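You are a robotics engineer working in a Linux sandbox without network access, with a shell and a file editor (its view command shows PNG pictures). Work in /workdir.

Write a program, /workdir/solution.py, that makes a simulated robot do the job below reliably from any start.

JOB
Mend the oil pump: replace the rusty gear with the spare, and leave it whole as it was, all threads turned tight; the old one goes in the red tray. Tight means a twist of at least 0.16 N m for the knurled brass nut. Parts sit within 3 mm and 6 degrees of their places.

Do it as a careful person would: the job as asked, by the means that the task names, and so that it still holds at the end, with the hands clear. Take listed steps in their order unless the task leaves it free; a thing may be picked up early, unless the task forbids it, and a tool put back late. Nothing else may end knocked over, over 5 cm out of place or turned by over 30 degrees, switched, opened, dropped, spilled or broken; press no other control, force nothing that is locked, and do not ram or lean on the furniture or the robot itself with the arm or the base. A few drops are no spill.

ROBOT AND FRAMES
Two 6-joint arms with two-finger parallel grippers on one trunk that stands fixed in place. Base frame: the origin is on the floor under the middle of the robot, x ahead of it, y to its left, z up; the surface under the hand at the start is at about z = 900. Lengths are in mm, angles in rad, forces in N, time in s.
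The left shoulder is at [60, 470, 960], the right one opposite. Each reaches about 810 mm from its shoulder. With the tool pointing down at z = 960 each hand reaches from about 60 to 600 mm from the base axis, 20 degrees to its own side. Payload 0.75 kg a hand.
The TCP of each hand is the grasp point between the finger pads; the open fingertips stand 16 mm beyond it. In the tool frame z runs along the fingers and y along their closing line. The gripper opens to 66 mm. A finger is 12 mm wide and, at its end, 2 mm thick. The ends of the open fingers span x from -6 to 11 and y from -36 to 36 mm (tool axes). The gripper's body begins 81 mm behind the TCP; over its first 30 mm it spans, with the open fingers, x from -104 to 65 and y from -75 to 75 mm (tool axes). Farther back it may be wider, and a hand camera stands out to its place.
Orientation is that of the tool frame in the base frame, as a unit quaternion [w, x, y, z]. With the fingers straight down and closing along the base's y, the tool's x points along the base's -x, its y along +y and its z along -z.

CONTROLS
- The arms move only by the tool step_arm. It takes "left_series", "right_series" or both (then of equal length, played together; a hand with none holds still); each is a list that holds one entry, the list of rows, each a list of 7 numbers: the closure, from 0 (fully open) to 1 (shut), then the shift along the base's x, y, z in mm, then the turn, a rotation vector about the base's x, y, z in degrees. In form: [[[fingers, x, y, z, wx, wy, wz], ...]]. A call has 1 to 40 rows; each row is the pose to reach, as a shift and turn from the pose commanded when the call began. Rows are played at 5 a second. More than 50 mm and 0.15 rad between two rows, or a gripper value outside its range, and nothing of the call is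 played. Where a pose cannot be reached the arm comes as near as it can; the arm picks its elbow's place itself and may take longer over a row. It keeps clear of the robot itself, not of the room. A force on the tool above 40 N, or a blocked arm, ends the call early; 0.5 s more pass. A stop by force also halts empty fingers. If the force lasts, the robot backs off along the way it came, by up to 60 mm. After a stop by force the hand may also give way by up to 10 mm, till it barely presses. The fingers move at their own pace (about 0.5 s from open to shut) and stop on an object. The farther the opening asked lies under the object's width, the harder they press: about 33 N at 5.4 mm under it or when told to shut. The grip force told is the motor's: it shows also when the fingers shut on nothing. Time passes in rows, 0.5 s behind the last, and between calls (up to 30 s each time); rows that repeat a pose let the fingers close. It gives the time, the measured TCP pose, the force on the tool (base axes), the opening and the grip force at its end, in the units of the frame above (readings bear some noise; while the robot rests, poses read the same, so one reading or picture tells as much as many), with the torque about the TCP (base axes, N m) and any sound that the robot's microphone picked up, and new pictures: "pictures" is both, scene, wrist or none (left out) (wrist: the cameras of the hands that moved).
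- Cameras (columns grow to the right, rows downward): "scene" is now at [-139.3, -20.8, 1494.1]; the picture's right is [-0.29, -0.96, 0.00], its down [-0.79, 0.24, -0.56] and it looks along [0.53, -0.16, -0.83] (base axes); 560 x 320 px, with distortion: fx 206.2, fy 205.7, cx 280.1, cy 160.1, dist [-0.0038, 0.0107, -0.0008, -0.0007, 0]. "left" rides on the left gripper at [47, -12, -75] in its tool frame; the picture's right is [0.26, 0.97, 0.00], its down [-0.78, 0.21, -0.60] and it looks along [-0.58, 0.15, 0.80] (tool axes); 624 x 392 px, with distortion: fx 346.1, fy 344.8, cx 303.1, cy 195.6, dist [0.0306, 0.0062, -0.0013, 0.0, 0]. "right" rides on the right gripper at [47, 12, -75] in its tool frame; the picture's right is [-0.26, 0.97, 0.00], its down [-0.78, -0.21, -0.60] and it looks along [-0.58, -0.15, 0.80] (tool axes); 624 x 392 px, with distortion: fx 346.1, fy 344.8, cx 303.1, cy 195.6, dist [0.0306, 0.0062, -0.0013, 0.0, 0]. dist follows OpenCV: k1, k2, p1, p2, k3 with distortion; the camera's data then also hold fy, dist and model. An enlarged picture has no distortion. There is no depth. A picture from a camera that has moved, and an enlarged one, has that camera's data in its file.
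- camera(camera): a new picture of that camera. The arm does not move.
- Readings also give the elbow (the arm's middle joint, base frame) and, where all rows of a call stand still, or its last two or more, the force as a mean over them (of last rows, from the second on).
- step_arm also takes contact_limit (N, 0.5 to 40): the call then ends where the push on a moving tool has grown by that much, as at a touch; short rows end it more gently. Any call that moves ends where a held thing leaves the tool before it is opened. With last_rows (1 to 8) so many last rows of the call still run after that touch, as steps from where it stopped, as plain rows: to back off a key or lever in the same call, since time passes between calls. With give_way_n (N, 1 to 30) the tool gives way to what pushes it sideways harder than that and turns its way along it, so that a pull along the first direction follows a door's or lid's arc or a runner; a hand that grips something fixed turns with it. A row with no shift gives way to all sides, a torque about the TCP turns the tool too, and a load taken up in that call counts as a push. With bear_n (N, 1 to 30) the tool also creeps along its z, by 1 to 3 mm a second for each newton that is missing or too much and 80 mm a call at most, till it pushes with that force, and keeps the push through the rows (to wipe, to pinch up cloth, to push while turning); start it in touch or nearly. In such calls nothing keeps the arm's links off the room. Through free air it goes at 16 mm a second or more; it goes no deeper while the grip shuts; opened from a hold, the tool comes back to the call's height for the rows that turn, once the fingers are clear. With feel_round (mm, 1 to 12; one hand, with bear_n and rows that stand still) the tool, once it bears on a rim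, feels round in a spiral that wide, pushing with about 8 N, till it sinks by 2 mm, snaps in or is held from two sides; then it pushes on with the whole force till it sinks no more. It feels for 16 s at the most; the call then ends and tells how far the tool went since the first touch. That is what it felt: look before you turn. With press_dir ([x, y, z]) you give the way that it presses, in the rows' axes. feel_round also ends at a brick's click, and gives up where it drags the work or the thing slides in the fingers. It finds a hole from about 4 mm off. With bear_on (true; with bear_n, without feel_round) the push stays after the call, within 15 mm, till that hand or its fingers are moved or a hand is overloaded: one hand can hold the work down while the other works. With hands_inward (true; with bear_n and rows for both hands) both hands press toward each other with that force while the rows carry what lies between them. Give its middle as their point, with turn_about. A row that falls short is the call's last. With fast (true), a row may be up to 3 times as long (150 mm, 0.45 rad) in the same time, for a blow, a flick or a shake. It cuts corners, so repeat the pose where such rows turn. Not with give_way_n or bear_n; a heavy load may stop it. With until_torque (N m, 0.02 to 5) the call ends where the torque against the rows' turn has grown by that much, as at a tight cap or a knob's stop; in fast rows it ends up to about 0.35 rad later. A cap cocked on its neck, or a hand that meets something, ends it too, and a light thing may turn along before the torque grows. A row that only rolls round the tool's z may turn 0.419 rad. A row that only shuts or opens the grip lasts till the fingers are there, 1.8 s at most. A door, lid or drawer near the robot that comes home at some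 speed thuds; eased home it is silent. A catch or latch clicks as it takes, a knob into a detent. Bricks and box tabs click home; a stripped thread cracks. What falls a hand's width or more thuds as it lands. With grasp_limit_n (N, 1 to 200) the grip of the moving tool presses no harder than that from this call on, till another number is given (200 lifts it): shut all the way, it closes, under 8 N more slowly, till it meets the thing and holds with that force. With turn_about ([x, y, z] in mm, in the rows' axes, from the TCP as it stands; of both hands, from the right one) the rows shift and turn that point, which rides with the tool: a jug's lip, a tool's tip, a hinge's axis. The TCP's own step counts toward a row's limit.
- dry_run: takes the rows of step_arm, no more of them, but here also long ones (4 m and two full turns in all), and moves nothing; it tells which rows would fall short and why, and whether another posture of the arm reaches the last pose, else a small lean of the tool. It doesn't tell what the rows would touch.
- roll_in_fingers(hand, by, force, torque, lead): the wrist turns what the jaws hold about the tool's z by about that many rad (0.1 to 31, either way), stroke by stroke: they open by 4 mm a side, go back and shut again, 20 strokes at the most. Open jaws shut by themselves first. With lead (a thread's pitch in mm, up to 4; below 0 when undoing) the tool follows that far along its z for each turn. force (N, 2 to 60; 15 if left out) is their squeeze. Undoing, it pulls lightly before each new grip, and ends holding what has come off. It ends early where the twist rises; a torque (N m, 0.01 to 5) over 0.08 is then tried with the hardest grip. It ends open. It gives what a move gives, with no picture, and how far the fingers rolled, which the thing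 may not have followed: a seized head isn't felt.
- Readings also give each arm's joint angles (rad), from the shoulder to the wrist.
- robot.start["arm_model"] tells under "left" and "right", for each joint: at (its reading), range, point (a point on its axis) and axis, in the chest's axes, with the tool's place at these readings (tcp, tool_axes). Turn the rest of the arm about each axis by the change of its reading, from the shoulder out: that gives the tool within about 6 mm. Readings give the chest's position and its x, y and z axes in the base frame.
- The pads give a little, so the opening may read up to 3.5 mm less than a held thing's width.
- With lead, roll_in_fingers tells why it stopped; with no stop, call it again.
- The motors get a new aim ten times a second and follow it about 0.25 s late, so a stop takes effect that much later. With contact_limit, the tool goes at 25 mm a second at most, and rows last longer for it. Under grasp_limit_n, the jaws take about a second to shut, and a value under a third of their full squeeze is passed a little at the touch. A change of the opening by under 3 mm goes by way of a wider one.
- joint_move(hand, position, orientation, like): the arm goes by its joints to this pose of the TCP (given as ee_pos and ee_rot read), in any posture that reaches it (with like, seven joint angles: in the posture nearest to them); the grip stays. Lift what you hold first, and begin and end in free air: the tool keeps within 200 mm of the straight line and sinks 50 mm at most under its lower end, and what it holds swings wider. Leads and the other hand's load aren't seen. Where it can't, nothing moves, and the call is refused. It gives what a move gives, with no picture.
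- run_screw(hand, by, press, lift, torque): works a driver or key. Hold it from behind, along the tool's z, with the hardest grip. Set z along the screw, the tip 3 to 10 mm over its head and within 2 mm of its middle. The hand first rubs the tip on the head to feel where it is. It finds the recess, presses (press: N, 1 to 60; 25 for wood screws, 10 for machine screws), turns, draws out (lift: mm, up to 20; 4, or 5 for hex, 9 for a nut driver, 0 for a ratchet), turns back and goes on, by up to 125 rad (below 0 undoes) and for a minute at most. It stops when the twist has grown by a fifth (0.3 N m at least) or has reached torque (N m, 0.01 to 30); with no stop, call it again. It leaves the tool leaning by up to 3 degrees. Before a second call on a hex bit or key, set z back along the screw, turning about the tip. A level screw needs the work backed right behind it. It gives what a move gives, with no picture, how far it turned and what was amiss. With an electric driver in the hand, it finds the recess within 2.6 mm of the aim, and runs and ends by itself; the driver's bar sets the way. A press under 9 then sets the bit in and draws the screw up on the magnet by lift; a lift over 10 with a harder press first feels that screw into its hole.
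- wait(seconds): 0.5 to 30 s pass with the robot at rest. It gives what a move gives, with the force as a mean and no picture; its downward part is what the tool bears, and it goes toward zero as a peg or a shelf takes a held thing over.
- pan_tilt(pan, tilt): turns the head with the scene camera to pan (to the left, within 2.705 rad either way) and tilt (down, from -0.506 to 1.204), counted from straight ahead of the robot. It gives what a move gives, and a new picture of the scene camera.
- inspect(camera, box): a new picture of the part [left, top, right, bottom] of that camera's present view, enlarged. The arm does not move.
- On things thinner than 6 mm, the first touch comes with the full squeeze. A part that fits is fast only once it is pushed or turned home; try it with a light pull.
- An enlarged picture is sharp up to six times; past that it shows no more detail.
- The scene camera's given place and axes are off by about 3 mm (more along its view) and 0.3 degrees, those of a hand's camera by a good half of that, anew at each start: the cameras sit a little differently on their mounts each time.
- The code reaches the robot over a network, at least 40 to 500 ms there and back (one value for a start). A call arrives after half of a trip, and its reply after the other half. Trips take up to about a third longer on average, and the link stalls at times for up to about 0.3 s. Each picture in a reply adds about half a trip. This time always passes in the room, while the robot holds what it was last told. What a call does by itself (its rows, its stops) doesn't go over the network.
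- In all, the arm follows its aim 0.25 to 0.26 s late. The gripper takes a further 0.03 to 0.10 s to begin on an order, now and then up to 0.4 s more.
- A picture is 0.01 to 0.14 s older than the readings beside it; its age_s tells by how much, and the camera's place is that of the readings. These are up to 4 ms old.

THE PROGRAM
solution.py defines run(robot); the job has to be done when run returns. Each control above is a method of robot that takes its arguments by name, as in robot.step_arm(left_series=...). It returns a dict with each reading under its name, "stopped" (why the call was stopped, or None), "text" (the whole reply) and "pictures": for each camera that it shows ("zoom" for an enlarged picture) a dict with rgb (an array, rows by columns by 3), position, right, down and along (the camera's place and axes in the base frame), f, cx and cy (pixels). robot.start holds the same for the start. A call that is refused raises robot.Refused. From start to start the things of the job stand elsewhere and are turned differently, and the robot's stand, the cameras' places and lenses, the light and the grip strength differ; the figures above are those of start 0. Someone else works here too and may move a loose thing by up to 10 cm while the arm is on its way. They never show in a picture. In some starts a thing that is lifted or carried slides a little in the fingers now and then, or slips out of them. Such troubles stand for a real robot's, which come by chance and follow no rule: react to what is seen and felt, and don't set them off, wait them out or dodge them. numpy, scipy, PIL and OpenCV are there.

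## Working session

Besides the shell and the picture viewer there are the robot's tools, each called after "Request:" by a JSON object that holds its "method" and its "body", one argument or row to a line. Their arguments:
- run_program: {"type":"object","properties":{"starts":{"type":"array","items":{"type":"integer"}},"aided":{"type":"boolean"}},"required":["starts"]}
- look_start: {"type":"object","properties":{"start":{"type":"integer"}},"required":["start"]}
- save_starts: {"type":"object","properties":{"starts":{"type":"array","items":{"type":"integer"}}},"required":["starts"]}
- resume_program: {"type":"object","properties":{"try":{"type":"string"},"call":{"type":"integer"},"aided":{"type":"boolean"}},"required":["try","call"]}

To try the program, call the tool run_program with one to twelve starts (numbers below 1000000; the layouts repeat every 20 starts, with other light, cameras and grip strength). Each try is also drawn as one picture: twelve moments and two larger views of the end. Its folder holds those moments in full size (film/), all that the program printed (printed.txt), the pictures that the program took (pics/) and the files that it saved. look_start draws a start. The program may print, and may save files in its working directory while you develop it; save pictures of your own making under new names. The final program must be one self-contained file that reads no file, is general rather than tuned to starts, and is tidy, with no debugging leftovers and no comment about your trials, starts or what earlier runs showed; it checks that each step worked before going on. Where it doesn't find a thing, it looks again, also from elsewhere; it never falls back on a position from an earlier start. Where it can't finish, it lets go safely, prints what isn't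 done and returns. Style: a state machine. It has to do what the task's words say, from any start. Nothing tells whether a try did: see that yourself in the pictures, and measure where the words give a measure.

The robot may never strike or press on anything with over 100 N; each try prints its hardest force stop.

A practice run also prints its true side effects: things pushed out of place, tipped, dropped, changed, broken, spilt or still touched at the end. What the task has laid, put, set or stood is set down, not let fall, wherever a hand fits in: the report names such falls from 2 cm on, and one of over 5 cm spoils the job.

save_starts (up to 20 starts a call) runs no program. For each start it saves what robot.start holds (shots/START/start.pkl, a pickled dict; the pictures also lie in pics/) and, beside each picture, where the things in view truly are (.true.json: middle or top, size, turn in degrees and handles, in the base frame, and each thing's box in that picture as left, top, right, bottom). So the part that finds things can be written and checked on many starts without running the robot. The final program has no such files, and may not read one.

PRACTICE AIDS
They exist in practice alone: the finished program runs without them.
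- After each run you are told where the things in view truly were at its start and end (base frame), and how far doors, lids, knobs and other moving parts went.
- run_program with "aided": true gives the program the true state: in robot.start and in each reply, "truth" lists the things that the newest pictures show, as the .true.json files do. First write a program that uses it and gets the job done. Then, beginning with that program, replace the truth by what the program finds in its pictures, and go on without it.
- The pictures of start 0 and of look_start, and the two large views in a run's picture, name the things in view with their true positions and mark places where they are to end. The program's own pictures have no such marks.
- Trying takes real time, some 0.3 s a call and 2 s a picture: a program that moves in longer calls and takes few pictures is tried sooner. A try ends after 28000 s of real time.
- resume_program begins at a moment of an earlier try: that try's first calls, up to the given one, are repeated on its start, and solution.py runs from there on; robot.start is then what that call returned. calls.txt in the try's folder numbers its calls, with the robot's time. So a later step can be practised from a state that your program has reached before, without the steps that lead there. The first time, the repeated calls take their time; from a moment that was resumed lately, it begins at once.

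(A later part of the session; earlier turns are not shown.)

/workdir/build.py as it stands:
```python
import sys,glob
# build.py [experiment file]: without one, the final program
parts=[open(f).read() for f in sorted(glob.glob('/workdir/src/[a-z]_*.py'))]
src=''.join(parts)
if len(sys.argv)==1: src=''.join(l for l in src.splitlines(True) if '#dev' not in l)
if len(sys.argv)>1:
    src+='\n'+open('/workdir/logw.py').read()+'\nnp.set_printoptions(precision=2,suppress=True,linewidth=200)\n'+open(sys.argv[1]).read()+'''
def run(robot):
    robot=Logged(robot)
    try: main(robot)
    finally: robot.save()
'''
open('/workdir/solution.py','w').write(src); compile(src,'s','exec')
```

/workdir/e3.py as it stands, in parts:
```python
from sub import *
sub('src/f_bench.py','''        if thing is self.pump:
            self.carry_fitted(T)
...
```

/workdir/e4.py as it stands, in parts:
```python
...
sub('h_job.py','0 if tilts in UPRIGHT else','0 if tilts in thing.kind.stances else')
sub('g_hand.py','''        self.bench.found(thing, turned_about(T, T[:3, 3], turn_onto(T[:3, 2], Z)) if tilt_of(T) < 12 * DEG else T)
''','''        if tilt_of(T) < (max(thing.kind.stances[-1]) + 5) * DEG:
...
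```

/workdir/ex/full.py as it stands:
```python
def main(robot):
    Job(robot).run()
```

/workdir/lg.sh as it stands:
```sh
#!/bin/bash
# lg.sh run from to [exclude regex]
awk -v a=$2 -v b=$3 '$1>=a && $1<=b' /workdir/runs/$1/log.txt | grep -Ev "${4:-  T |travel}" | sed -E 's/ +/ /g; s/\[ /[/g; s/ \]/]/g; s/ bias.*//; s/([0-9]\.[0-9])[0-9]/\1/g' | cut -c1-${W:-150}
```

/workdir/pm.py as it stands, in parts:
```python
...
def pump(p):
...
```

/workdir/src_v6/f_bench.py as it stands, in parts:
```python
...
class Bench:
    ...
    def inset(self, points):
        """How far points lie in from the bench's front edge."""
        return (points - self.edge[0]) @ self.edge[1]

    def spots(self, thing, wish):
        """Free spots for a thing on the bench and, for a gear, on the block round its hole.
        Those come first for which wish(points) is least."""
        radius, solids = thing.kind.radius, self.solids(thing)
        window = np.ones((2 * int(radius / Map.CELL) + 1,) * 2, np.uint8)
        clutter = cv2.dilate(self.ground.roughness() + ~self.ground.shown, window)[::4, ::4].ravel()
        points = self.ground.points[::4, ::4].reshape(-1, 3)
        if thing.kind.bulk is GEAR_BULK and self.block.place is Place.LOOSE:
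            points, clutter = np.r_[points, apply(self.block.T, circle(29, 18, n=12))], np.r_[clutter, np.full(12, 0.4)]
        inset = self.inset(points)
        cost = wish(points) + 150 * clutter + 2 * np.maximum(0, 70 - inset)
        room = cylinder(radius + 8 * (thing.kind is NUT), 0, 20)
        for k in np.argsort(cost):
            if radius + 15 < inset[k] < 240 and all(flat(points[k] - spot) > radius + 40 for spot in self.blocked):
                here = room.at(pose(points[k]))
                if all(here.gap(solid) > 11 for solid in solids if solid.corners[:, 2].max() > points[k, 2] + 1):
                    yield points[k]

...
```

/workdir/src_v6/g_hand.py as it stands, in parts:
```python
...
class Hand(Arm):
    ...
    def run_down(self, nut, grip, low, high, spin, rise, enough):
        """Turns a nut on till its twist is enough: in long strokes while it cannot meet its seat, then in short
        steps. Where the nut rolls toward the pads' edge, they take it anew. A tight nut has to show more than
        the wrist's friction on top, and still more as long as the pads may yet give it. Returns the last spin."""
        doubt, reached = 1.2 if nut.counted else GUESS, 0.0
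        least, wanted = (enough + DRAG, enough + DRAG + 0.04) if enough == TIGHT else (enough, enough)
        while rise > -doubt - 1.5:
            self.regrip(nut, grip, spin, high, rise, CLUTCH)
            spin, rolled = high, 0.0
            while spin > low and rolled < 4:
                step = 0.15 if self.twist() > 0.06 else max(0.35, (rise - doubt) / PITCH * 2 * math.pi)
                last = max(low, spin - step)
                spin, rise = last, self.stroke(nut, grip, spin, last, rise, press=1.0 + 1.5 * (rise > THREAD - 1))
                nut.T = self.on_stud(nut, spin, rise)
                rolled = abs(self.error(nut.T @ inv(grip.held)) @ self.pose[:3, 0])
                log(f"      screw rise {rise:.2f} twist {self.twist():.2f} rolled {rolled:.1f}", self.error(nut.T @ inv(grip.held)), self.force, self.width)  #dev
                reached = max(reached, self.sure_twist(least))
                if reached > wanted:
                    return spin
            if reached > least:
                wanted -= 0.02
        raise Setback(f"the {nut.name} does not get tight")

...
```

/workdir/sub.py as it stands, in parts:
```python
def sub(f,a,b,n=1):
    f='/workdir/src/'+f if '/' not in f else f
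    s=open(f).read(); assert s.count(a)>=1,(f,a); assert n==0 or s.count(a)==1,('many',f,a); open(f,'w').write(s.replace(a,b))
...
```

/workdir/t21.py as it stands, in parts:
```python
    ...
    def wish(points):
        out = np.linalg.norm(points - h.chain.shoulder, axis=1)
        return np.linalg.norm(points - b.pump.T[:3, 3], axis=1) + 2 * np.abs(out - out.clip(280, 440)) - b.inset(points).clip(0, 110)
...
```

```bash
cd /workdir; cat > e7.py <<'E'
from sub import *
sub('g_hand.py','wanted -= 0.02','wanted -= 0.01')
sub('f_bench.py','''        cost = wish(points) + 150 * clutter + 2 * np.maximum(0, 70 - inset)
''','''        cost = wish(points) + 150 * clutter + 2 * np.maximum(0, 70 - inset)
        handy = (radius + 15 < inset) & (inset < 240) & (np.linalg.norm(points - self.pump.T[:3, 3], axis=1) < 560)
''')
sub('f_bench.py','if radius + 15 < inset[k] < 240 and all(','if handy[k] and all(')
E
python e7.py; grep -H "heard" runs/01[89]_*/log.txt runs/02[01]_*/log.txt | sed -E 's/ +/ /g; s/runs.//; s/.log.txt//' | cut -c1-80 | grep -v "020_" | head -30; echo; grep -HE "room (-[0-9]+|[0-8]) of" runs/019_*/log.txt runs/021_*/log.txt | sed -E 's/ +/ /g; s/runs.//; s/.log.txt//' | cut -c1-100 | head -40; echo; grep -H "FAILS" runs/019_*/log.txt runs/02[01]_*/log.txt | sed -E 's/ +/ /g; s/runs.//; s/.log.txt//' | head -20
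```

```text
021_start67: 532 1094.4 right travel to [ 424. -127. 1031.] room 5 of 8
021_start67: 660 1319.2 right travel to [ 533. -748. 1027.] room 2 of 8
```

```bash
cd /workdir; cat st1.py | head -30; python st1.py 021 2>&1 | tail -30; W=170 ./lg.sh 021_start58 470 545 "screw|regrip|creep|took|settle|probe|  T " | head -60
```

```text
import re,glob,sys,numpy as np
for key in ('anchor','gauge nut','gauge cover','gauge spare','gauge rusty','sight nut','sight cover','sight spare','sight rusty','sight red','watch nut','watch cover','watch spare','watch rusty','driver'):
    rows=[]
    for f in sorted(glob.glob(f'runs/{sys.argv[1]}_*/log.txt')):
        for l in open(f):
            m=re.match(r'\s*(\d+)\s+\S+\s+'+key+r'\D*(?:\d )?\s*(\d+) (\d\.\d\d)',l)
            if m: rows.append((float(m[3]),int(m[2]),f.split('/')[1][9:]+':'+m[1]))
    if rows:
        a=np.array([r[:2] for r in rows])
        print(f'{key:12s} n={len(rows)} share p5/50 {np.percentile(a[:,0],[5,50]).round(2)} support p5/50 {np.percentile(a[:,1],[5,50]).round()}', 'low share',sorted(rows)[:4],'low sup',sorted(rows,key=lambda r:r[1])[:3])
anchor       n=524 share p5/50 [0.54 0.7 ] support p5/50 [128. 228.] low share [(0.43, 142, '65:599'), (0.43, 142, '65:604'), (0.43, 164, '65:623'), (0.43, 171, '65:556')] low sup [(0.64, 75, '63:464'), (0.66, 81, '65:695'), (0.5, 81, '68:430')]
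gauge nut    n=180 share p5/50 [0.78 0.88] support p5/50 [52. 59.] low share [(0.72, 47, '60:992'), (0.73, 48, '60:713'), (0.73, 49, '66:1303'), (0.76, 50, '60:1006')] low sup [(0.72, 47, '60:992'), (0.73, 48, '60:713'), (0.73, 49, '66:1303')]
gauge cover  n=22 share p5/50 [0.75 0.82] support p5/50 [169. 192.] low share [(0.74, 169, '58:1309'), (0.75, 178, '57:1101'), (0.76, 169, '60:1043'), (0.76, 194, '58:693')] low sup [(0.8, 163, '65:1216'), (0.74, 169, '58:1309'), (0.76, 169, '60:1043')]
gauge spare  n=12 share p5/50 [0.74 0.8 ] support p5/50 [123. 142.] low share [(0.73, 126, '66:672'), (0.74, 119, '65:623'), (0.76, 138, '63:399'), (0.78, 134, '68:389')] low sup [(0.74, 119, '65:623'), (0.73, 126, '66:672'), (0.78, 134, '68:389')]
gauge rusty  n=27 share p5/50 [0.64 0.69] support p5/50 [ 95. 132.] low share [(0.62, 118, '66:524'), (0.63, 106, '66:522'), (0.65, 105, '59:432'), (0.65, 127, '61:464')] low sup [(0.68, 90, '65:556'), (0.67, 91, '65:558'), (0.66, 104, '58:491')]
sight nut    n=147 share p5/50 [0.82 0.89] support p5/50 [58. 63.] low share [(0.07, 5, '64:641'), (0.1, 5, '65:699'), (0.11, 8, '66:1051'), (0.14, 10, '61:879')] low sup [(0.07, 5, '64:641'), (0.1, 5, '65:699'), (0.11, 8, '66:1051')]
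sight cover  n=43 share p5/50 [0.7  0.75] support p5/50 [166. 184.] low share [(0.67, 161, '67:527'), (0.69, 184, '65:629'), (0.7, 192, '65:648'), (0.71, 195, '57:528')] low sup [(0.67, 161, '67:527'), (0.74, 165, '65:550'), (0.74, 166, '65:627')]
sight spare  n=55 share p5/50 [0.65 0.75] support p5/50 [138. 172.] low share [(0.16, 35, '62:471'), (0.63, 139, '66:608'), (0.63, 164, '66:613'), (0.66, 146, '66:611')] low sup [(0.16, 35, '62:471'), (0.73, 118, '61:527'), (0.82, 135, '59:492')]
sight rusty  n=59 share p5/50 [0.54 0.62] support p5/50 [100. 137.] low share [(0.51, 135, '67:569'), (0.53, 129, '66:552'), (0.53, 135, '60:430'), (0.54, 125, '66:546')] low sup [(0.6, 95, '60:1048'), (0.61, 96, '63:808'), (0.64, 99, '66:1344')]
sight red    n=23 share p5/50 [0.76 0.84] support p5/50 [ 79. 104.] low share [(0.73, 97, '60:438'), (0.76, 91, '63:322'), (0.76, 93, '66:560'), (0.78, 79, '58:549')] low sup [(0.94, 59, '67:576'), (0.78, 79, '58:549'), (0.81, 80, '65:565')]
watch nut    n=257 share p5/50 [0.39 0.72] support p5/50 [24. 47.] low share [(0.05, 4, '61:93'), (0.07, 5, '57:160'), (0.09, 6, '61:245'), (0.1, 6, '61:184')] low sup [(0.05, 4, '61:93'), (0.07, 5, '57:160'), (0.1, 6, '61:184')]
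watch cover  n=81 share p5/50 [0.46 0.64] support p5/50 [122. 176.] low share [(0.05, 15, '65:537'), (0.1, 27, '58:460'), (0.11, 29, '58:655'), (0.36, 99, '65:539')] low sup [(0.05, 15, '65:537'), (0.1, 27, '58:460'), (0.11, 29, '58:655')]
watch spare  n=69 share p5/50 [0.48 0.63] support p5/50 [ 84. 119.] low share [(0.26, 38, '58:582'), (0.34, 59, '60:499'), (0.44, 78, '66:593'), (0.45, 79, '66:595')] low sup [(0.26, 38, '58:582'), (0.34, 59, '60:499'), (0.44, 78, '66:593')]
watch rusty  n=83 share p5/50 [0.36 0.44] support p5/50 [76. 91.] low share [(0.31, 68, '65:561'), (0.32, 84, '66:532'), (0.34, 76, '67:575'), (0.36, 80, '67:578')] low sup [(0.31, 68, '65:561'), (0.37, 73, '62:418'), (0.37, 73, '66:556')]
driver       n=12 share p5/50 [0.78 0.83] support p5/50 [51. 54.] low share [(0.77, 53, '60:458'), (0.79, 52, '63:342'), (0.79, 53, '66:580'), (0.8, 50, '62:439')] low sup [(0.8, 50, '62:439'), (0.79, 52, '63:342'), (0.85, 52, '65:586')]
 474 759.2 sight cover 180 0.8 [-0.2 -0.1 0.1 -0.1 -0.1 -0.0]
 474 759.2 == SCRAP_GEAR rusty gear cpu 30
 474 759.2 relay rusty gear right -> left at [330. 0. 900.] tilts (0,)
 475 761.5 right travel to [450. -115. 1011.] room 20 of 1
 477 765.0 gauge rusty gear 132 0.7 [-0.1 -0.4 1.3 0.0 -0.0 15.2]
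 477 765.0 right picks rusty gear lean 0 roll 0.4 effort 5
 479 768.2 gauge rusty gear 137 0.7 [-0.1 -0.2 0.6 0.1 -0.0 15.1]
 484 776.9 watch rusty gear 98 0.5 slid 103 0.6 [0.0 -0.3 -0.8 0.1 -0.4 0.1]
 485 779.7 !! SCRAP_GEAR: the rusty gear slipped out of the fingers
 488 783.0 == FIND rusty gear cpu 34
 488 783.0 right travel to [424. -140. 1007.] room 21 of 1
 491 785.7 gauge rusty gear 104 0.6 [-0.2 -0.0 0.8 0.0 -0.2 14.7]
 491 785.7 == SCRAP_GEAR rusty gear cpu 35
 491 785.7 relay rusty gear right -> left at [330. 0. 900.] tilts (0,)
 492 788.7 right travel to [450. -115. 1011.] room 20 of 1
 494 790.9 gauge rusty gear 140 0.7 [-0.1 -0.1 1.4 0.0 0.0 14.8]
 494 790.9 right picks rusty gear lean 0 roll 0.7 effort 5
 496 793.5 gauge rusty gear 137 0.7 [-0.0 -0.0 0.8 -0.0 0.0 14.8]
 500 801.5 watch rusty gear 101 0.6 slid 100 0.6 [-0.6 -0.1 -0.6 0.1 -0.7 0.1]
 501 804.5 right travel to [331. 2. 988.] room 20 of 5
 503 808.0 watch rusty gear 82 0.5 slid 89 0.5 [0.0 0.0 -0.0 -0.0 -0. -0.0]
 505 809.5 watch rusty gear 84 0.5 slid 89 0.5 [0.0 -0.0 -0.0 -0.0 -0.0 0.0]
 517 821.2 sight rusty gear 151 0.6 [-0.3 -0.5 1.5 0.7 -0.5 0.3]
 517 821.2 right travel to [260. -470. 1140.] room 20 of 1
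 519 827.6 left travel to [323. 10. 994.] room 23 of 1
 521 831.9 sight rusty gear 131 0.6 [2.6 11.2 0.7 2.1 -0.5 -2.1]
 521 831.9 left picks rusty gear lean 16 roll 0.0 effort 36
 523 833.9 sight rusty gear 148 0.6 [0.1 -0.2 -0.1 0.5 0.0 0.0]
 528 843.7 watch rusty gear 93 0.4 slid 93 0.4 [-0.1 0.0 -0.0 -0.6 -0.0 0.0]
 529 846.8 >> stopped in row 8 (left hand): the held thing left the tool; the commanded pose is now the measured one
 529 846.8 !! SCRAP_GEAR: the left arm stopped: stopped in row 8 (left hand): the held thing left the tool; the commanded pose is now the measured one
 531 848.7 !! the rusty gear slipped out of the fingers
 533 852.0 == FIND rusty gear cpu 42
 534 852.8 left travel to [260. 470. 1140.] room 31 of 1
 537 858.2 identify rusty gear at [328. 2. 924.]: 108 0.6 [323.9 0.7 923.9] 0
 537 858.2 == SCRAP_GEAR rusty gear cpu 43
 538 860.2 left travel to [318. 11. 993.] room 25 of 1
 540 864.8 sight rusty gear 141 0.6 [5.9 7.7 0.2 0.6 0.4 -1.3]
 540 864.8 left picks rusty gear lean 16 roll 0.0 effort 36
 542 866.8 sight rusty gear 149 0.6 [0.2 -0.6 0.1 0.0 -0.2 0.3]
 545 871.2 watch rusty gear 89 0.4 slid 91 0.4 [-0.2 0.1 -0.0 -0.5 -0.0 -0.1]
```

```bash
cd /workdir; python mock.py 7 16 | grep -v "picks\|sweep"; python build.py ex/full.py; rm -rf src_v7; cp -r src src_v7
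```

```text
###### 7
  park nut 1 at [ 440. -240.  900.] tilts (0,)
  park nut 2 at [ 450. -290.  900.] tilts (0,)
  park nut 3 at [ 410. -270.  900.] tilts (0,)
  park nut 4 at [ 390. -230.  900.] tilts (0,)
  park cover at [ 420. -390.  900.] tilts (0,)
  relay rusty gear right -> left at [370.  10. 900.] tilts (0,)
  relay spare left -> right at [370.  10. 900.] tilts (0,)
The pump is mended and the rusty gear is in the red tray.
   sim 1457 cpu 48 worst (15.0, 'right', array([ 459., -117.,  997.]))
###### 16
  park nut 1 at [ 420. -220.  900.] tilts (0,)
  park nut 2 at [ 440. -260.  900.] tilts (0,)
  park nut 3 at [ 390. -250.  900.] tilts (0,)
  park nut 4 at [ 460. -300.  900.] tilts (0,)
  park cover at [ 410. -360.  900.] tilts (0,)
  relay rusty gear right -> left at [390.  40. 900.] tilts (0,)
  relay spare left -> right at [390.  40. 900.] tilts (0,)
The pump is mended and the rusty gear is in the red tray.
   sim 1251 cpu 33 worst (15.4, 'right', array([ 429.,  -49., 1020.]))
```

Request:
{"method": "run_program", "body": {
  "starts": [69,70,71,72,73,74,75,76,77,78,79,87]
}}

```text
start 69: the program ran to its end; ended at 1670 s after 1052 calls; force stops 0; side effects: none; picture: runs/022_start69/film.png
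truly, at the start (base frame, mm): oil pump body middle [455.0, -123.0, 932.0], turned -86.0 degrees; splined driving gear middle [454.0, -105.0, 952.0], turned -86.0 degrees; spare middle [357.0, 44.0, 924.0], turned 114.0 degrees; pump cover middle [455.0, -123.0, 957.0], turned -86.0 degrees; knurled brass nut middle [416.0, -73.0, 962.0], turned -86.0 degrees; knurled brass nut middle [487.0, -68.0, 962.0], turned -86.0 degrees; knurled brass nut middle [422.0, -177.0, 962.0], turned -86.0 degrees; knurled brass nut middle [494.0, -172.0, 962.0], turned -86.0 degrees; red tray top [601.0, 124.0, 904.0], turned -81.0 degrees; spare part block middle [453.0, 46.0, 909.0], turned -92.0 degrees; pliers handle middle [591.0, -113.0, 906.0], turned to -0.0 degrees (shut 0.0, open 14.0); circlip pliers middle [621.0, -131.0, 905.0], turned -90.0 degrees; red tray middle [601.0, 124.0, 915.0], turned -81.0 degrees; inspection cover middle [450.0, 410.0, 904.0], turned -90.0 degrees; neutral switch middle [689.0, -197.0, 910.0], turned -135.0 degrees
truly, at the end (base frame, mm): oil pump body middle [455.0, -123.0, 932.0], turned -86.0 degrees; splined driving gear middle [454.0, -104.0, 952.0], turned -86.0 degrees; spare middle [456.0, -140.0, 941.0], turned 109.0 degrees; pump cover middle [455.0, -122.0, 957.0], turned -86.0 degrees; knurled brass nut middle [415.0, -73.0, 962.0], turned -167.0 degrees; knurled brass nut middle [487.0, -68.0, 962.0], turned -73.0 degrees; knurled brass nut middle [422.0, -177.0, 962.0], turned -138.0 degrees; knurled brass nut middle [494.0, -172.0, 962.0], turned -62.0 degrees; rusty gear middle [603.0, 135.0, 928.0], turned -56.0 degrees; red tray top [601.0, 124.0, 904.0], turned -81.0 degrees; inspection cover middle [450.0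, 410.0, 904.0], turned -90.0 degrees; leaflet middle [605.0, -497.0, 1033.0], turned -91.0 degrees
truly, parts that move: pliers handle turns from 0 (shut) to 14 (open) degrees: -0 at the start, -0 to -0 on the way, -0 at the end; spanners drawer slides from 0 (shut) to 400 (open) mm: 0 at the start, 0 to 0 on the way, 0 at the end
[1052] The pump is mended and the rusty gear is in the red tray.

start 70: the program ran to its end; ended at 1624 s after 880 calls; force stops 0; side effects: op worn on the floor; op worn was dropped, not set down; picture: runs/022_start70/film.png
truly, at the start (base frame, mm): oil pump body middle [369.0, -147.0, 932.0], turned -72.0 degrees; splined driving gear middle [363.0, -130.0, 952.0], turned -72.0 degrees; spare middle [382.0, 165.0, 924.0], turned 140.0 degrees; pump cover middle [369.0, -147.0, 957.0], turned -72.0 degrees; knurled brass nut middle [318.0, -109.0, 962.0], turned -72.0 degrees; knurled brass nut middle [386.0, -86.0, 962.0], turned -72.0 degrees; knurled brass nut middle [351.0, -207.0, 962.0], turned -72.0 degrees; knurled brass nut middle [419.0, -185.0, 962.0], turned -72.0 degrees; red tray top [510.0, 93.0, 904.0], turned -70.0 degrees; spare part block middle [308.0, 53.0, 909.0], turned -99.0 degrees; red tray middle [510.0, 93.0, 915.0], turned -70.0 degrees; pliers handle middle [491.0, -112.0, 906.0], turned to -0.0 degrees (shut 0.0, open 14.0); circlip pliers middle [521.0, -131.0, 905.0], turned -90.0 degrees; neutral switch middle [589.0, -196.0, 910.0], turned -135.0 degrees; breather middle [592.0, -217.0, 907.0], turned 37.0 degrees; washer middle [590.0, -238.0, 901.0], turned -90.0 degrees
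truly, at the end (base frame, mm): oil pump body middle [368.0, -147.0, 932.0], turned -72.0 degrees; splined driving gear middle [363.0, -130.0, 952.0], turned -71.0 degrees; spare middle [374.0, -164.0, 941.0], turned 63.0 degrees; pump cover middle [368.0, -147.0, 957.0], turned -72.0 degrees; knurled brass nut middle [318.0, -109.0, 962.0], turned -169.0 degrees; knurled brass nut middle [386.0, -86.0, 962.0], turned -105.0 degrees; knurled brass nut middle [351.0, -207.0, 962.0], turned -98.0 degrees; knurled brass nut middle [419.0, -185.0, 962.0], turned -95.0 degrees; red tray top [510.0, 93.0, 904.0], turned -70.0 degrees; inspection cover middle [350.0, 410.0, 904.0], turned -90.0 degrees; leaflet middle [494.0, -511.0, 1033.0], turned -89.0 degrees; soak pan middle [565.0, 335.0, 925.0], turned -90.0 degrees; dial gauge middle [645.0, 510.0, 1005.0], turned -90.0 degrees
truly, parts that move: pliers handle turns from 0 (shut) to 14 (open) degrees: -0 at the start, -0 to -0 on the way, -0 at the end; gauge lifter slides from 0 (shut) to 20 (open) mm: -0 at the start, -0 to -0 on the way, -0 at the end; bolted input shaft turns from 0 (shut) to 360 (open) degrees: 0 at the start, 0 to 0 on the way, 0 at the end; gauge needle turns from 0 (shut) to 270 (open) degrees: -0 at the start, -0 to -0 on the way, -0 at the end; spanners drawer slides from 0 (shut) to 400 (open) mm: 0 at the start, 0 to 0 on the way, 0 at the end
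[310] SCRAP_GEAR: the right arm stopped: stopped in row 11 (right hand): the held thing left the tool; the commanded pose is now the measured one
[311] the rusty gear slipped out of the fingers
[352] FIND: the rusty gear is nowhere to be seen
[391] FIND: the rusty gear is nowhere to be seen
[875] INSPECT: the rusty gear is not in the tray
[880] Not done: SCRAP_GEAR rusty gear

start 71: the program ran to its end; ended at 2050 s after 1218 calls; force stops 0; side effects: none; picture: runs/022_start71/film.png
truly, at the start (base frame, mm): oil pump body middle [443.0, -92.0, 932.0], turned -81.0 degrees; splined driving gear middle [440.0, -75.0, 952.0], turned -81.0 degrees; spare middle [290.0, -131.0, 924.0], turned -157.0 degrees; pump cover middle [443.0, -92.0, 957.0], turned -81.0 degrees; knurled brass nut middle [399.0, -47.0, 962.0], turned -81.0 degrees; knurled brass nut middle [470.0, -35.0, 962.0], turned -81.0 degrees; knurled brass nut middle [415.0, -149.0, 962.0], turned -81.0 degrees; knurled brass nut middle [486.0, -138.0, 962.0], turned -81.0 degrees; red tray top [586.0, 160.0, 904.0], turned -62.0 degrees; spare part block middle [414.0, 129.0, 909.0], turned -98.0 degrees; pliers handle middle [541.0, -63.0, 906.0], turned to -0.0 degrees (shut 0.0, open 14.0); red tray middle [586.0, 160.0, 915.0], turned -62.0 degrees; circlip pliers middle [571.0, -81.0, 905.0], turned -90.0 degrees; leaflet middle [543.0, -439.0, 1033.0], turned -89.0 degrees; neutral switch middle [639.0, -147.0, 910.0], turned -135.0 degrees
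truly, at the end (base frame, mm): oil pump body middle [443.0, -93.0, 932.0], turned -81.0 degrees; splined driving gear middle [440.0, -74.0, 952.0], turned -81.0 degrees; spare middle [446.0, -110.0, 941.0], turned -126.0 degrees; pump cover middle [443.0, -92.0, 957.0], turned -81.0 degrees; knurled brass nut middle [399.0, -47.0, 962.0], turned -171.0 degrees; knurled brass nut middle [470.0, -36.0, 962.0], turned -82.0 degrees; knurled brass nut middle [415.0, -149.0, 962.0], turned -135.0 degrees; knurled brass nut middle [486.0, -138.0, 962.0], turned 44.0 degrees; rusty gear middle [574.0, 168.0, 928.0], turned -28.0 degrees; red tray top [586.0, 160.0, 904.0], turned -62.0 degrees; inspection cover middle [400.0, 460.0, 904.0], turned -90.0 degrees; leaflet middle [543.0, -439.0, 1033.0], turned -89.0 degrees; soak pan middle [615.0, 385.0, 925.0], turned -90.0 degrees; spare part block middle [414.0, 129.0, 909.0], turned -98.0 degrees; gauge lifter middle [680.0, 541.0, 1011.0], slid to -0.0 (shut 0.0, open 20.0)
truly, parts that move: pliers handle turns from 0 (shut) to 14 (open) degrees: -0 at the start, -0 to -0 on the way, -0 at the end; gauge lifter slides from 0 (shut) to 20 (open) mm: -0 at the start, -0 to -0 on the way, -0 at the end; bolted input shaft turns from 0 (shut) to 360 (open) degrees: 0 at the start, 0 to 0 on the way, 0 at the end; spanners drawer slides from 0 (shut) to 400 (open) mm: 0 at the start, 0 to 0 on the way, 0 at the end; hosed input shaft turns from 0 (shut) to 360 (open) degrees: -0 at the start, -0 to -0 on the way, -0 at the end
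[1218] The pump is mended and the rusty gear is in the red tray.

start 72: the program ran to its end; ended at 1490 s after 807 calls; force stops 0; side effects: none; picture: runs/022_start72/film.png
truly, at the start (base frame, mm): oil pump body middle [376.0, -130.0, 932.0], turned -83.0 degrees; splined driving gear middle [374.0, -112.0, 952.0], turned -83.0 degrees; spare middle [511.0, -37.0, 924.0], turned 48.0 degrees; pump cover middle [376.0, -130.0, 957.0], turned -83.0 degrees; knurled brass nut middle [334.0, -83.0, 962.0], turned -83.0 degrees; knurled brass nut middle [406.0, -74.0, 962.0], turned -83.0 degrees; knurled brass nut middle [346.0, -186.0, 962.0], turned -83.0 degrees; knurled brass nut middle [418.0, -178.0, 962.0], turned -83.0 degrees; red tray top [552.0, 113.0, 904.0], turned -89.0 degrees; spare part block middle [373.0, 129.0, 909.0], turned -75.0 degrees; red tray middle [552.0, 113.0, 915.0], turned -89.0 degrees; pliers handle middle [541.0, -62.0, 906.0], turned to -0.0 degrees (shut 0.0, open 14.0); circlip pliers middle [571.0, -81.0, 905.0], turned -90.0 degrees; neutral switch middle [639.0, -146.0, 910.0], turned -135.0 degrees; leaflet middle [553.0, -473.0, 1033.0], turned -92.0 degrees; washer middle [640.0, -188.0, 901.0], turned -90.0 degrees
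truly, at the end (base frame, mm): oil pump body middle [376.0, -130.0, 932.0], turned -83.0 degrees; splined driving gear middle [374.0, -113.0, 952.0], turned -84.0 degrees; pump cover middle [375.0, -131.0, 957.0], turned -84.0 degrees; knurled brass nut middle [334.0, -83.0, 962.0], turned -160.0 degrees; knurled brass nut middle [405.0, -75.0, 962.0], turned 36.0 degrees; knurled brass nut middle [346.0, -186.0, 962.0], turned -133.0 degrees; knurled brass nut middle [418.0, -178.0, 962.0], turned -66.0 degrees; rusty gear middle [546.0, 124.0, 928.0], turned -29.0 degrees; red tray top [552.0, 113.0, 904.0], turned -89.0 degrees; inspection cover middle [400.0, 460.0, 904.0], turned -90.0 degrees; leaflet middle [553.0, -473.0, 1033.0], turned -92.0 degrees; soak pan middle [615.0, 385.0, 925.0], turned -90.0 degrees; spare part block middle [373.0, 129.0, 909.0], turned -75.0 degrees; gauge lifter middle [680.0, 541.0, 1011.0], slid to -0.0 (shut 0.0, open 20.0)
truly, parts that move: pliers handle turns from 0 (shut) to 14 (open) degrees: -0 at the start, -0 to -0 on the way, -0 at the end; gauge lifter slides from 0 (shut) to 20 (open) mm: -0 at the start, -0 to -0 on the way, -0 at the end; spanners drawer slides from 0 (shut) to 400 (open) mm: 0 at the start, 0 to 0 on the way, 0 at the end; bearings drawer slides from 0 (shut) to 400 (open) mm: 0 at the start, 0 to 0 on the way, 0 at the end
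[651] FIT_NUT: the nut 4 is not where it was
[807] The pump is mended and the rusty gear is in the red tray.

start 73: the program ran to its end; ended at 2392 s after 1252 calls; force stops 0; side effects: none; picture: runs/022_start73/film.png
truly, at the start (base frame, mm): oil pump body middle [366.0, -34.0, 932.0], turned -88.0 degrees; splined driving gear middle [365.0, -16.0, 952.0], turned -88.0 degrees; spare middle [493.0, -27.0, 924.0], turned -179.0 degrees; pump cover middle [366.0, -34.0, 957.0], turned -88.0 degrees; knurled brass nut middle [328.0, 17.0, 962.0], turned -88.0 degrees; knurled brass nut middle [400.0, 19.0, 962.0], turned -88.0 degrees; knurled brass nut middle [331.0, -87.0, 962.0], turned -88.0 degrees; knurled brass nut middle [403.0, -85.0, 962.0], turned -88.0 degrees; red tray top [589.0, 249.0, 904.0], turned -114.0 degrees; spare part block middle [421.0, 203.0, 909.0], turned -61.0 degrees; pliers handle middle [542.0, 37.0, 906.0], turned to -0.0 degrees (shut 0.0, open 14.0); circlip pliers middle [571.0, 19.0, 905.0], turned -90.0 degrees; leaflet middle [556.0, -367.0, 1033.0], turned -90.0 degrees; red tray middle [589.0, 249.0, 915.0], turned -114.0 degrees
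truly, at the end (base frame, mm): oil pump body middle [366.0, -34.0, 932.0], turned -88.0 degrees; splined driving gear middle [365.0, -16.0, 952.0], turned -88.0 degrees; spare middle [367.0, -52.0, 941.0], turned -162.0 degrees; pump cover middle [366.0, -34.0, 957.0], turned -88.0 degrees; knurled brass nut middle [328.0, 17.0, 962.0], turned -161.0 degrees; knurled brass nut middle [400.0, 19.0, 962.0], turned 6.0 degrees; knurled brass nut middle [332.0, -87.0, 962.0], turned -153.0 degrees; knurled brass nut middle [403.0, -85.0, 962.0], turned -73.0 degrees; rusty gear middle [591.0, 265.0, 928.0], turned 15.0 degrees; red tray top [589.0, 249.0, 904.0], turned -114.0 degrees; inspection cover middle [400.0, 560.0, 904.0], turned -90.0 degrees; leaflet middle [556.0, -367.0, 1033.0], turned -90.0 degrees; spare part block middle [421.0, 203.0, 909.0], turned -61.0 degrees; soak pan middle [615.0, 485.0, 925.0], turned -90.0 degrees
truly, parts that move: pliers handle turns from 0 (shut) to 14 (open) degrees: -0 at the start, -0 to -0 on the way, -0 at the end; spanners drawer slides from 0 (shut) to 400 (open) mm: 0 at the start, 0 to 0 on the way, 0 at the end; bearings drawer slides from 0 (shut) to 400 (open) mm: 0 at the start, 0 to 0 on the way, 0 at the end; hosed input shaft turns from 0 (shut) to 360 (open) degrees: -0 at the start, -0 to -0 on the way, -0 at the end
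[967] FIT_NUT: the right hand cannot set the nut 4 down there
[1252] The pump is mended and the rusty gear is in the red tray.

start 74: the program ran to its end; ended at 1329 s after 802 calls; force stops 0; side effects: none; picture: runs/022_start74/film.png
truly, at the start (base frame, mm): oil pump body middle [351.0, -158.0, 932.0], turned -103.0 degrees; splined driving gear middle [355.0, -140.0, 952.0], turned -103.0 degrees; spare middle [260.0, 63.0, 924.0], turned -126.0 degrees; pump cover middle [351.0, -158.0, 957.0], turned -103.0 degrees; knurled brass nut middle [327.0, -99.0, 962.0], turned -103.0 degrees; knurled brass nut middle [397.0, -115.0, 962.0], turned -103.0 degrees; knurled brass nut middle [304.0, -200.0, 962.0], turned -103.0 degrees; knurled brass nut middle [374.0, -216.0, 962.0], turned -103.0 degrees; red tray top [517.0, 83.0, 904.0], turned -107.0 degrees; gauge needle middle [602.0, 517.0, 1063.0], turned to -0.0 degrees (shut 0.0, open 270.0); inspection cover middle [350.0, 410.0, 904.0], turned -90.0 degrees; gauge lifter middle [630.0, 491.0, 1011.0], slid to -0.0 (shut 0.0, open 20.0); soak pan middle [565.0, 335.0, 925.0], turned -90.0 degrees; dial gauge middle [645.0, 510.0, 1005.0], turned -90.0 degrees; pliers handle middle [491.0, -112.0, 906.0], turned to -0.0 degrees (shut 0.0, open 14.0); circlip pliers middle [521.0, -131.0, 905.0], turned -90.0 degrees
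truly, at the end (base frame, mm): oil pump body middle [351.0, -158.0, 932.0], turned -103.0 degrees; splined driving gear middle [354.0, -140.0, 952.0], turned -103.0 degrees; spare middle [346.0, -176.0, 941.0], turned -177.0 degrees; pump cover middle [350.0, -158.0, 957.0], turned -103.0 degrees; knurled brass nut middle [327.0, -99.0, 962.0], turned -16.0 degrees; knurled brass nut middle [397.0, -115.0, 962.0], turned 0.0 degrees; knurled brass nut middle [304.0, -200.0, 962.0], turned -169.0 degrees; knurled brass nut middle [374.0, -216.0, 962.0], turned -87.0 degrees; rusty gear middle [517.0, 100.0, 928.0], turned -46.0 degrees; red tray top [517.0, 83.0, 904.0], turned -107.0 degrees; inspection cover middle [350.0, 410.0, 904.0], turned -90.0 degrees; leaflet middle [529.0, -536.0, 1033.0], turned -98.0 degrees; gauge lifter middle [630.0, 491.0, 1011.0], slid to -0.0 (shut 0.0, open 20.0); soak pan middle [565.0, 335.0, 925.0], turned -90.0 degrees; dial gauge middle [645.0, 510.0, 1005.0], turned -90.0 degrees
truly, parts that move: gauge needle turns from 0 (shut) to 270 (open) degrees: -0 at the start, -0 to -0 on the way, -0 at the end; gauge lifter slides from 0 (shut) to 20 (open) mm: -0 at the start, -0 to -0 on the way, -0 at the end; pliers handle turns from 0 (shut) to 14 (open) degrees: -0 at the start, -0 to -0 on the way, -0 at the end; bolted input shaft turns from 0 (shut) to 360 (open) degrees: 0 at the start, 0 to 0 on the way, 0 at the end; spanners drawer slides from 0 (shut) to 400 (open) mm: 0 at the start, 0 to 0 on the way, 0 at the end
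[802] The pump is mended and the rusty gear is in the red tray.

start 75: the program ran to its end; ended at 1948 s after 1119 calls; force stops 0; side effects: none; picture: runs/022_start75/film.png
truly, at the start (base frame, mm): oil pump body middle [414.0, -124.0, 932.0], turned -83.0 degrees; splined driving gear middle [412.0, -106.0, 952.0], turned -83.0 degrees; spare middle [482.0, 27.0, 924.0], turned -175.0 degrees; pump cover middle [414.0, -124.0, 957.0], turned -83.0 degrees; knurled brass nut middle [373.0, -76.0, 962.0], turned -83.0 degrees; knurled brass nut middle [444.0, -68.0, 962.0], turned -83.0 degrees; knurled brass nut middle [385.0, -180.0, 962.0], turned -83.0 degrees; knurled brass nut middle [456.0, -171.0, 962.0], turned -83.0 degrees; red tray top [577.0, 155.0, 904.0], turned -111.0 degrees; inspection cover middle [400.0, 460.0, 904.0], turned -90.0 degrees; gauge lifter middle [680.0, 541.0, 1011.0], slid to -0.0 (shut 0.0, open 20.0); soak pan middle [615.0, 385.0, 925.0], turned -90.0 degrees; pliers handle middle [541.0, -63.0, 906.0], turned to -0.0 degrees (shut 0.0, open 14.0); dial gauge middle [695.0, 560.0, 1005.0], turned -90.0 degrees; spare part block middle [354.0, 103.0, 909.0], turned -82.0 degrees; circlip pliers middle [571.0, -81.0, 905.0], turned -90.0 degrees
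truly, at the end (base frame, mm): oil pump body middle [414.0, -124.0, 932.0], turned -83.0 degrees; splined driving gear middle [412.0, -106.0, 952.0], turned -83.0 degrees; spare middle [416.0, -141.0, 941.0], turned -158.0 degrees; pump cover middle [414.0, -123.0, 957.0], turned -84.0 degrees; knurled brass nut middle [372.0, -76.0, 962.0], turned -156.0 degrees; knurled brass nut middle [444.0, -68.0, 962.0], turned -16.0 degrees; knurled brass nut middle [384.0, -180.0, 962.0], turned -135.0 degrees; knurled brass nut middle [456.0, -171.0, 962.0], turned -28.0 degrees; rusty gear middle [577.0, 170.0, 928.0], turned -118.0 degrees; red tray top [577.0, 155.0, 904.0], turned -111.0 degrees; inspection cover middle [400.0, 460.0, 904.0], turned -90.0 degrees; leaflet middle [556.0, -463.0, 1033.0], turned -90.0 degrees; soak pan middle [615.0, 385.0, 925.0], turned -90.0 degrees; gauge lifter middle [680.0, 541.0, 1011.0], slid to -0.0 (shut 0.0, open 20.0); spare part block middle [354.0, 103.0, 909.0], turned -82.0 degrees
truly, parts that move: gauge lifter slides from 0 (shut) to 20 (open) mm: -0 at the start, -0 to -0 on the way, -0 at the end; pliers handle turns from 0 (shut) to 14 (open) degrees: -0 at the start, -0 to -0 on the way, -0 at the end; spanners drawer slides from 0 (shut) to 400 (open) mm: 0 at the start, 0 to 0 on the way, 0 at the end; hosed input shaft turns from 0 (shut) to 360 (open) degrees: -0 at the start, -0 to -0 on the way, -0 at the end
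[456] FIT_GEAR: the left arm stopped: stopped in row 8 (left hand): the held thing left the tool; the commanded pose is now the measured one
[458] the spare slipped out of the fingers
[905] FIT_NUT: the nut 4 has not taken the thread
[1119] The pump is mended and the rusty gear is in the red tray.

start 76: the program ran to its end; ended at 1705 s after 1007 calls; force stops 0; side effects: none; picture: runs/022_start76/film.png
truly, at the start (base frame, mm): oil pump body middle [416.0, -92.0, 932.0], turned -88.0 degrees; splined driving gear middle [415.0, -74.0, 952.0], turned -88.0 degrees; spare middle [487.0, 72.0, 924.0], turned 82.0 degrees; pump cover middle [416.0, -92.0, 957.0], turned -88.0 degrees; knurled brass nut middle [378.0, -42.0, 962.0], turned -88.0 degrees; knurled brass nut middle [450.0, -39.0, 962.0], turned -88.0 degrees; knurled brass nut middle [381.0, -146.0, 962.0], turned -88.0 degrees; knurled brass nut middle [453.0, -143.0, 962.0], turned -88.0 degrees; red tray top [593.0, 251.0, 904.0], turned -95.0 degrees; spare part block middle [413.0, 224.0, 909.0], turned -80.0 degrees; pliers handle middle [591.0, 38.0, 906.0], turned to -0.0 degrees (shut 0.0, open 14.0); circlip pliers middle [621.0, 19.0, 905.0], turned -90.0 degrees; red tray middle [593.0, 251.0, 915.0], turned -95.0 degrees
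truly, at the end (base frame, mm): oil pump body middle [416.0, -92.0, 932.0], turned -88.0 degrees; splined driving gear middle [415.0, -74.0, 952.0], turned -88.0 degrees; spare middle [416.0, -110.0, 941.0], turned 107.0 degrees; pump cover middle [416.0, -92.0, 957.0], turned -89.0 degrees; knurled brass nut middle [378.0, -42.0, 962.0], turned -166.0 degrees; knurled brass nut middle [450.0, -39.0, 962.0], turned -89.0 degrees; knurled brass nut middle [381.0, -146.0, 962.0], turned -139.0 degrees; knurled brass nut middle [453.0, -143.0, 962.0], turned -72.0 degrees; rusty gear middle [587.0, 265.0, 928.0], turned 14.0 degrees; red tray top [593.0, 251.0, 904.0], turned -95.0 degrees; inspection cover middle [450.0, 560.0, 904.0], turned -90.0 degrees; spare part block middle [413.0, 224.0, 909.0], turned -80.0 degrees; leaflet middle [615.0, -378.0, 1033.0], turned -91.0 degrees
truly, parts that move: pliers handle turns from 0 (shut) to 14 (open) degrees: -0 at the start, -0 to -0 on the way, -0 at the end; spanners drawer slides from 0 (shut) to 400 (open) mm: 0 at the start, 0 to 0 on the way, 0 at the end; bearings drawer slides from 0 (shut) to 400 (open) mm: 0 at the start, 0 to 0 on the way, 0 at the end
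[1007] The pump is mended and the rusty gear is in the red tray.

start 77: the program ran to its end; ended at 1888 s after 1036 calls; force stops 0; side effects: none; picture: runs/022_start77/film.png
truly, at the start (base frame, mm): oil pump body middle [420.0, -128.0, 932.0], turned -84.0 degrees; splined driving gear middle [418.0, -110.0, 952.0], turned -84.0 degrees; spare middle [341.0, 199.0, 924.0], turned 28.0 degrees; pump cover middle [420.0, -128.0, 957.0], turned -84.0 degrees; knurled brass nut middle [379.0, -80.0, 962.0], turned -84.0 degrees; knurled brass nut middle [450.0, -73.0, 962.0], turned -84.0 degrees; knurled brass nut middle [389.0, -184.0, 962.0], turned -84.0 degrees; knurled brass nut middle [461.0, -176.0, 962.0], turned -84.0 degrees; red tray top [589.0, 163.0, 904.0], turned -63.0 degrees; spare part block middle [410.0, 66.0, 909.0], turned -105.0 degrees; pliers handle middle [541.0, -63.0, 906.0], turned to -0.0 degrees (shut 0.0, open 14.0); steel tongs middle [415.0, -936.0, 908.0], turned -90.0 degrees; red tray middle [589.0, 163.0, 915.0], turned -63.0 degrees; circlip pliers middle [571.0, -81.0, 905.0], turned -90.0 degrees; leaflet middle [560.0, -464.0, 1033.0], turned -87.0 degrees
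truly, at the end (base frame, mm): oil pump body middle [419.0, -128.0, 932.0], turned -84.0 degrees; splined driving gear middle [417.0, -110.0, 952.0], turned -84.0 degrees; spare middle [421.0, -146.0, 941.0], turned 22.0 degrees; pump cover middle [419.0, -129.0, 957.0], turned -84.0 degrees; knurled brass nut middle [377.0, -81.0, 962.0], turned 171.0 degrees; knurled brass nut middle [449.0, -73.0, 962.0], turned -59.0 degrees; knurled brass nut middle [389.0, -184.0, 962.0], turned -130.0 degrees; knurled brass nut middle [460.0, -176.0, 962.0], turned -31.0 degrees; rusty gear middle [580.0, 174.0, 928.0], turned -62.0 degrees; red tray top [589.0, 163.0, 904.0], turned -63.0 degrees; inspection cover middle [400.0, 460.0, 904.0], turned -90.0 degrees; leaflet middle [560.0, -464.0, 1033.0], turned -87.0 degrees; soak pan middle [615.0, 385.0, 925.0], turned -90.0 degrees; gauge lifter middle [680.0, 541.0, 1011.0], slid to -0.0 (shut 0.0, open 20.0)
truly, parts that move: pliers handle turns from 0 (shut) to 14 (open) degrees: -0 at the start, -0 to -0 on the way, -0 at the end; gauge lifter slides from 0 (shut) to 20 (open) mm: -0 at the start, -0 to -0 on the way, -0 at the end; spanners drawer slides from 0 (shut) to 400 (open) mm: 0 at the start, 0 to 0 on the way, 0 at the end; bearings drawer slides from 0 (shut) to 400 (open) mm: 0 at the start, 0 to 0 on the way, 0 at the end; hosed input shaft turns from 0 (shut) to 360 (open) degrees: -0 at the start, -0 to -0 on the way, -0 at the end
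[1036] The pump is mended and the rusty gear is in the red tray.

start 78: the program ran to its end; ended at 1933 s after 1237 calls; force stops 0; side effects: none; picture: runs/022_start78/film.png
truly, at the start (base frame, mm): oil pump body middle [446.0, -97.0, 932.0], turned -82.0 degrees; splined driving gear middle [444.0, -79.0, 952.0], turned -82.0 degrees; spare middle [435.0, 209.0, 924.0], turned 111.0 degrees; pump cover middle [446.0, -97.0, 957.0], turned -82.0 degrees; knurled brass nut middle [403.0, -50.0, 962.0], turned -82.0 degrees; knurled brass nut middle [475.0, -41.0, 962.0], turned -82.0 degrees; knurled brass nut middle [418.0, -153.0, 962.0], turned -82.0 degrees; knurled brass nut middle [489.0, -144.0, 962.0], turned -82.0 degrees; red tray top [572.0, 161.0, 904.0], turned -81.0 degrees; spare part block middle [357.0, 93.0, 909.0], turned -93.0 degrees; pliers handle middle [541.0, -63.0, 906.0], turned to -0.0 degrees (shut 0.0, open 14.0); circlip pliers middle [571.0, -81.0, 905.0], turned -90.0 degrees; red tray middle [572.0, 161.0, 915.0], turned -81.0 degrees; neutral switch middle [639.0, -147.0, 910.0], turned -135.0 degrees; breather middle [642.0, -167.0, 907.0], turned 37.0 degrees; washer middle [640.0, -188.0, 901.0], turned -90.0 degrees
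truly, at the end (base frame, mm): oil pump body middle [446.0, -97.0, 932.0], turned -82.0 degrees; splined driving gear middle [444.0, -79.0, 952.0], turned -82.0 degrees; spare middle [449.0, -115.0, 941.0], turned 113.0 degrees; pump cover middle [446.0, -96.0, 957.0], turned -82.0 degrees; knurled brass nut middle [403.0, -50.0, 962.0], turned 171.0 degrees; knurled brass nut middle [474.0, -40.0, 962.0], turned -103.0 degrees; knurled brass nut middle [417.0, -153.0, 962.0], turned -136.0 degrees; knurled brass nut middle [489.0, -144.0, 962.0], turned -84.0 degrees; rusty gear middle [564.0, 173.0, 928.0], turned -59.0 degrees; red tray top [572.0, 161.0, 904.0], turned -81.0 degrees; inspection cover middle [400.0, 460.0, 904.0], turned -90.0 degrees; leaflet middle [573.0, -473.0, 1033.0], turned -90.0 degrees; soak pan middle [615.0, 385.0, 925.0], turned -90.0 degrees
truly, parts that move: pliers handle turns from 0 (shut) to 14 (open) degrees: -0 at the start, -0 to -0 on the way, -0 at the end; gauge lifter slides from 0 (shut) to 20 (open) mm: -0 at the start, -0 to -0 on the way, -0 at the end
[1237] The pump is mended and the rusty gear is in the red tray.

start 79: the program ran to its end; ended at 1965 s after 1088 calls; force stops 0; side effects: none; picture: runs/022_start79/film.png
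truly, at the start (base frame, mm): oil pump body middle [445.0, -127.0, 932.0], turned -81.0 degrees; splined driving gear middle [442.0, -109.0, 952.0], turned -81.0 degrees; spare middle [368.0, 40.0, 922.0], turned 129.0 degrees; pump cover middle [445.0, -127.0, 957.0], turned -81.0 degrees; knurled brass nut middle [400.0, -81.0, 962.0], turned -81.0 degrees; knurled brass nut middle [471.0, -70.0, 962.0], turned -81.0 degrees; knurled brass nut middle [418.0, -184.0, 962.0], turned -81.0 degrees; knurled brass nut middle [489.0, -172.0, 962.0], turned -81.0 degrees; red tray top [625.0, 149.0, 904.0], turned -111.0 degrees; spare part block middle [438.0, 84.0, 909.0], turned -84.0 degrees; pliers handle middle [591.0, -63.0, 906.0], turned to -0.0 degrees (shut 0.0, open 14.0); steel tongs middle [465.0, -936.0, 908.0], turned -90.0 degrees; red tray middle [625.0, 149.0, 915.0], turned -111.0 degrees; circlip pliers middle [621.0, -81.0, 905.0], turned -90.0 degrees; leaflet middle [593.0, -459.0, 1033.0], turned -91.0 degrees
truly, at the end (base frame, mm): oil pump body middle [444.0, -127.0, 932.0], turned -80.0 degrees; splined driving gear middle [441.0, -109.0, 952.0], turned -81.0 degrees; spare middle [447.0, -145.0, 941.0], turned 175.0 degrees; pump cover middle [444.0, -127.0, 957.0], turned -80.0 degrees; knurled brass nut middle [400.0, -82.0, 962.0], turned -170.0 degrees; knurled brass nut middle [471.0, -70.0, 962.0], turned -61.0 degrees; knurled brass nut middle [417.0, -184.0, 962.0], turned -136.0 degrees; knurled brass nut middle [488.0, -172.0, 962.0], turned -67.0 degrees; rusty gear middle [628.0, 165.0, 928.0], turned -31.0 degrees; red tray top [625.0, 148.0, 904.0], turned -111.0 degrees; inspection cover middle [450.0, 460.0, 904.0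], turned -90.0 degrees; leaflet middle [593.0, -459.0, 1033.0], turned -91.0 degrees
truly, parts that move: pliers handle turns from 0 (shut) to 14 (open) degrees: -0 at the start, -0 to -0 on the way, -0 at the end; spanners drawer slides from 0 (shut) to 400 (open) mm: 0 at the start, 0 to 0 on the way, 0 at the end; bearings drawer slides from 0 (shut) to 400 (open) mm: 0 at the start, 0 to 0 on the way, 0 at the end; hosed input shaft turns from 0 (shut) to 360 (open) degrees: -0 at the start, -0 to -0 on the way, -0 at the end
[1088] The pump is mended and the rusty gear is in the red tray.

start 87: the program ran to its end; ended at 1952 s after 1223 calls; force stops 0; side effects: none; picture: runs/022_start87/film.png
truly, at the start (base frame, mm): oil pump body middle [453.0, -101.0, 932.0], turned -72.0 degrees; splined driving gear middle [447.0, -84.0, 952.0], turned -72.0 degrees; spare middle [472.0, 195.0, 924.0], turned 172.0 degrees; pump cover middle [453.0, -101.0, 957.0], turned -72.0 degrees; knurled brass nut middle [402.0, -63.0, 962.0], turned -72.0 degrees; knurled brass nut middle [471.0, -41.0, 962.0], turned -72.0 degrees; knurled brass nut middle [435.0, -162.0, 962.0], turned -72.0 degrees; knurled brass nut middle [503.0, -139.0, 962.0], turned -72.0 degrees; red tray top [636.0, 142.0, 904.0], turned -102.0 degrees; spare part block middle [449.0, 82.0, 909.0], turned -96.0 degrees; pliers handle middle [591.0, -63.0, 906.0], turned to -0.0 degrees (shut 0.0, open 14.0); red tray middle [636.0, 142.0, 915.0], turned -102.0 degrees; circlip pliers middle [621.0, -81.0, 905.0], turned -90.0 degrees
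truly, at the end (base frame, mm): oil pump body middle [453.0, -101.0, 932.0], turned -72.0 degrees; splined driving gear middle [447.0, -84.0, 952.0], turned -71.0 degrees; spare middle [458.0, -118.0, 941.0], turned 153.0 degrees; pump cover middle [453.0, -101.0, 957.0], turned -72.0 degrees; knurled brass nut middle [402.0, -63.0, 962.0], turned 176.0 degrees; knurled brass nut middle [471.0, -41.0, 962.0], turned -67.0 degrees; knurled brass nut middle [435.0, -162.0, 962.0], turned -109.0 degrees; knurled brass nut middle [503.0, -140.0, 962.0], turned -9.0 degrees; rusty gear middle [637.0, 158.0, 928.0], turned -60.0 degrees; red tray top [637.0, 142.0, 904.0], turned -102.0 degrees; inspection cover middle [450.0, 460.0, 904.0], turned -90.0 degrees; leaflet middle [592.0, -472.0, 1033.0], turned -92.0 degrees
truly, parts that move: pliers handle turns from 0 (shut) to 14 (open) degrees: -0 at the start, -0 to -0 on the way, -0 at the end; spanners drawer slides from 0 (shut) to 400 (open) mm: 0 at the start, 0 to 0 on the way, 0 at the end; hosed input shaft turns from 0 (shut) to 360 (open) degrees: -0 at the start, -0 to -0 on the way, -0 at the end
[926] FIT_NUT: the right arm stopped: stopped in row 3 (right hand): the held thing left the tool; the commanded pose is now the measured one
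[927] the nut 4 slipped out of the fingers
[1223] The pump is mended and the rusty gear is in the red tray.
```

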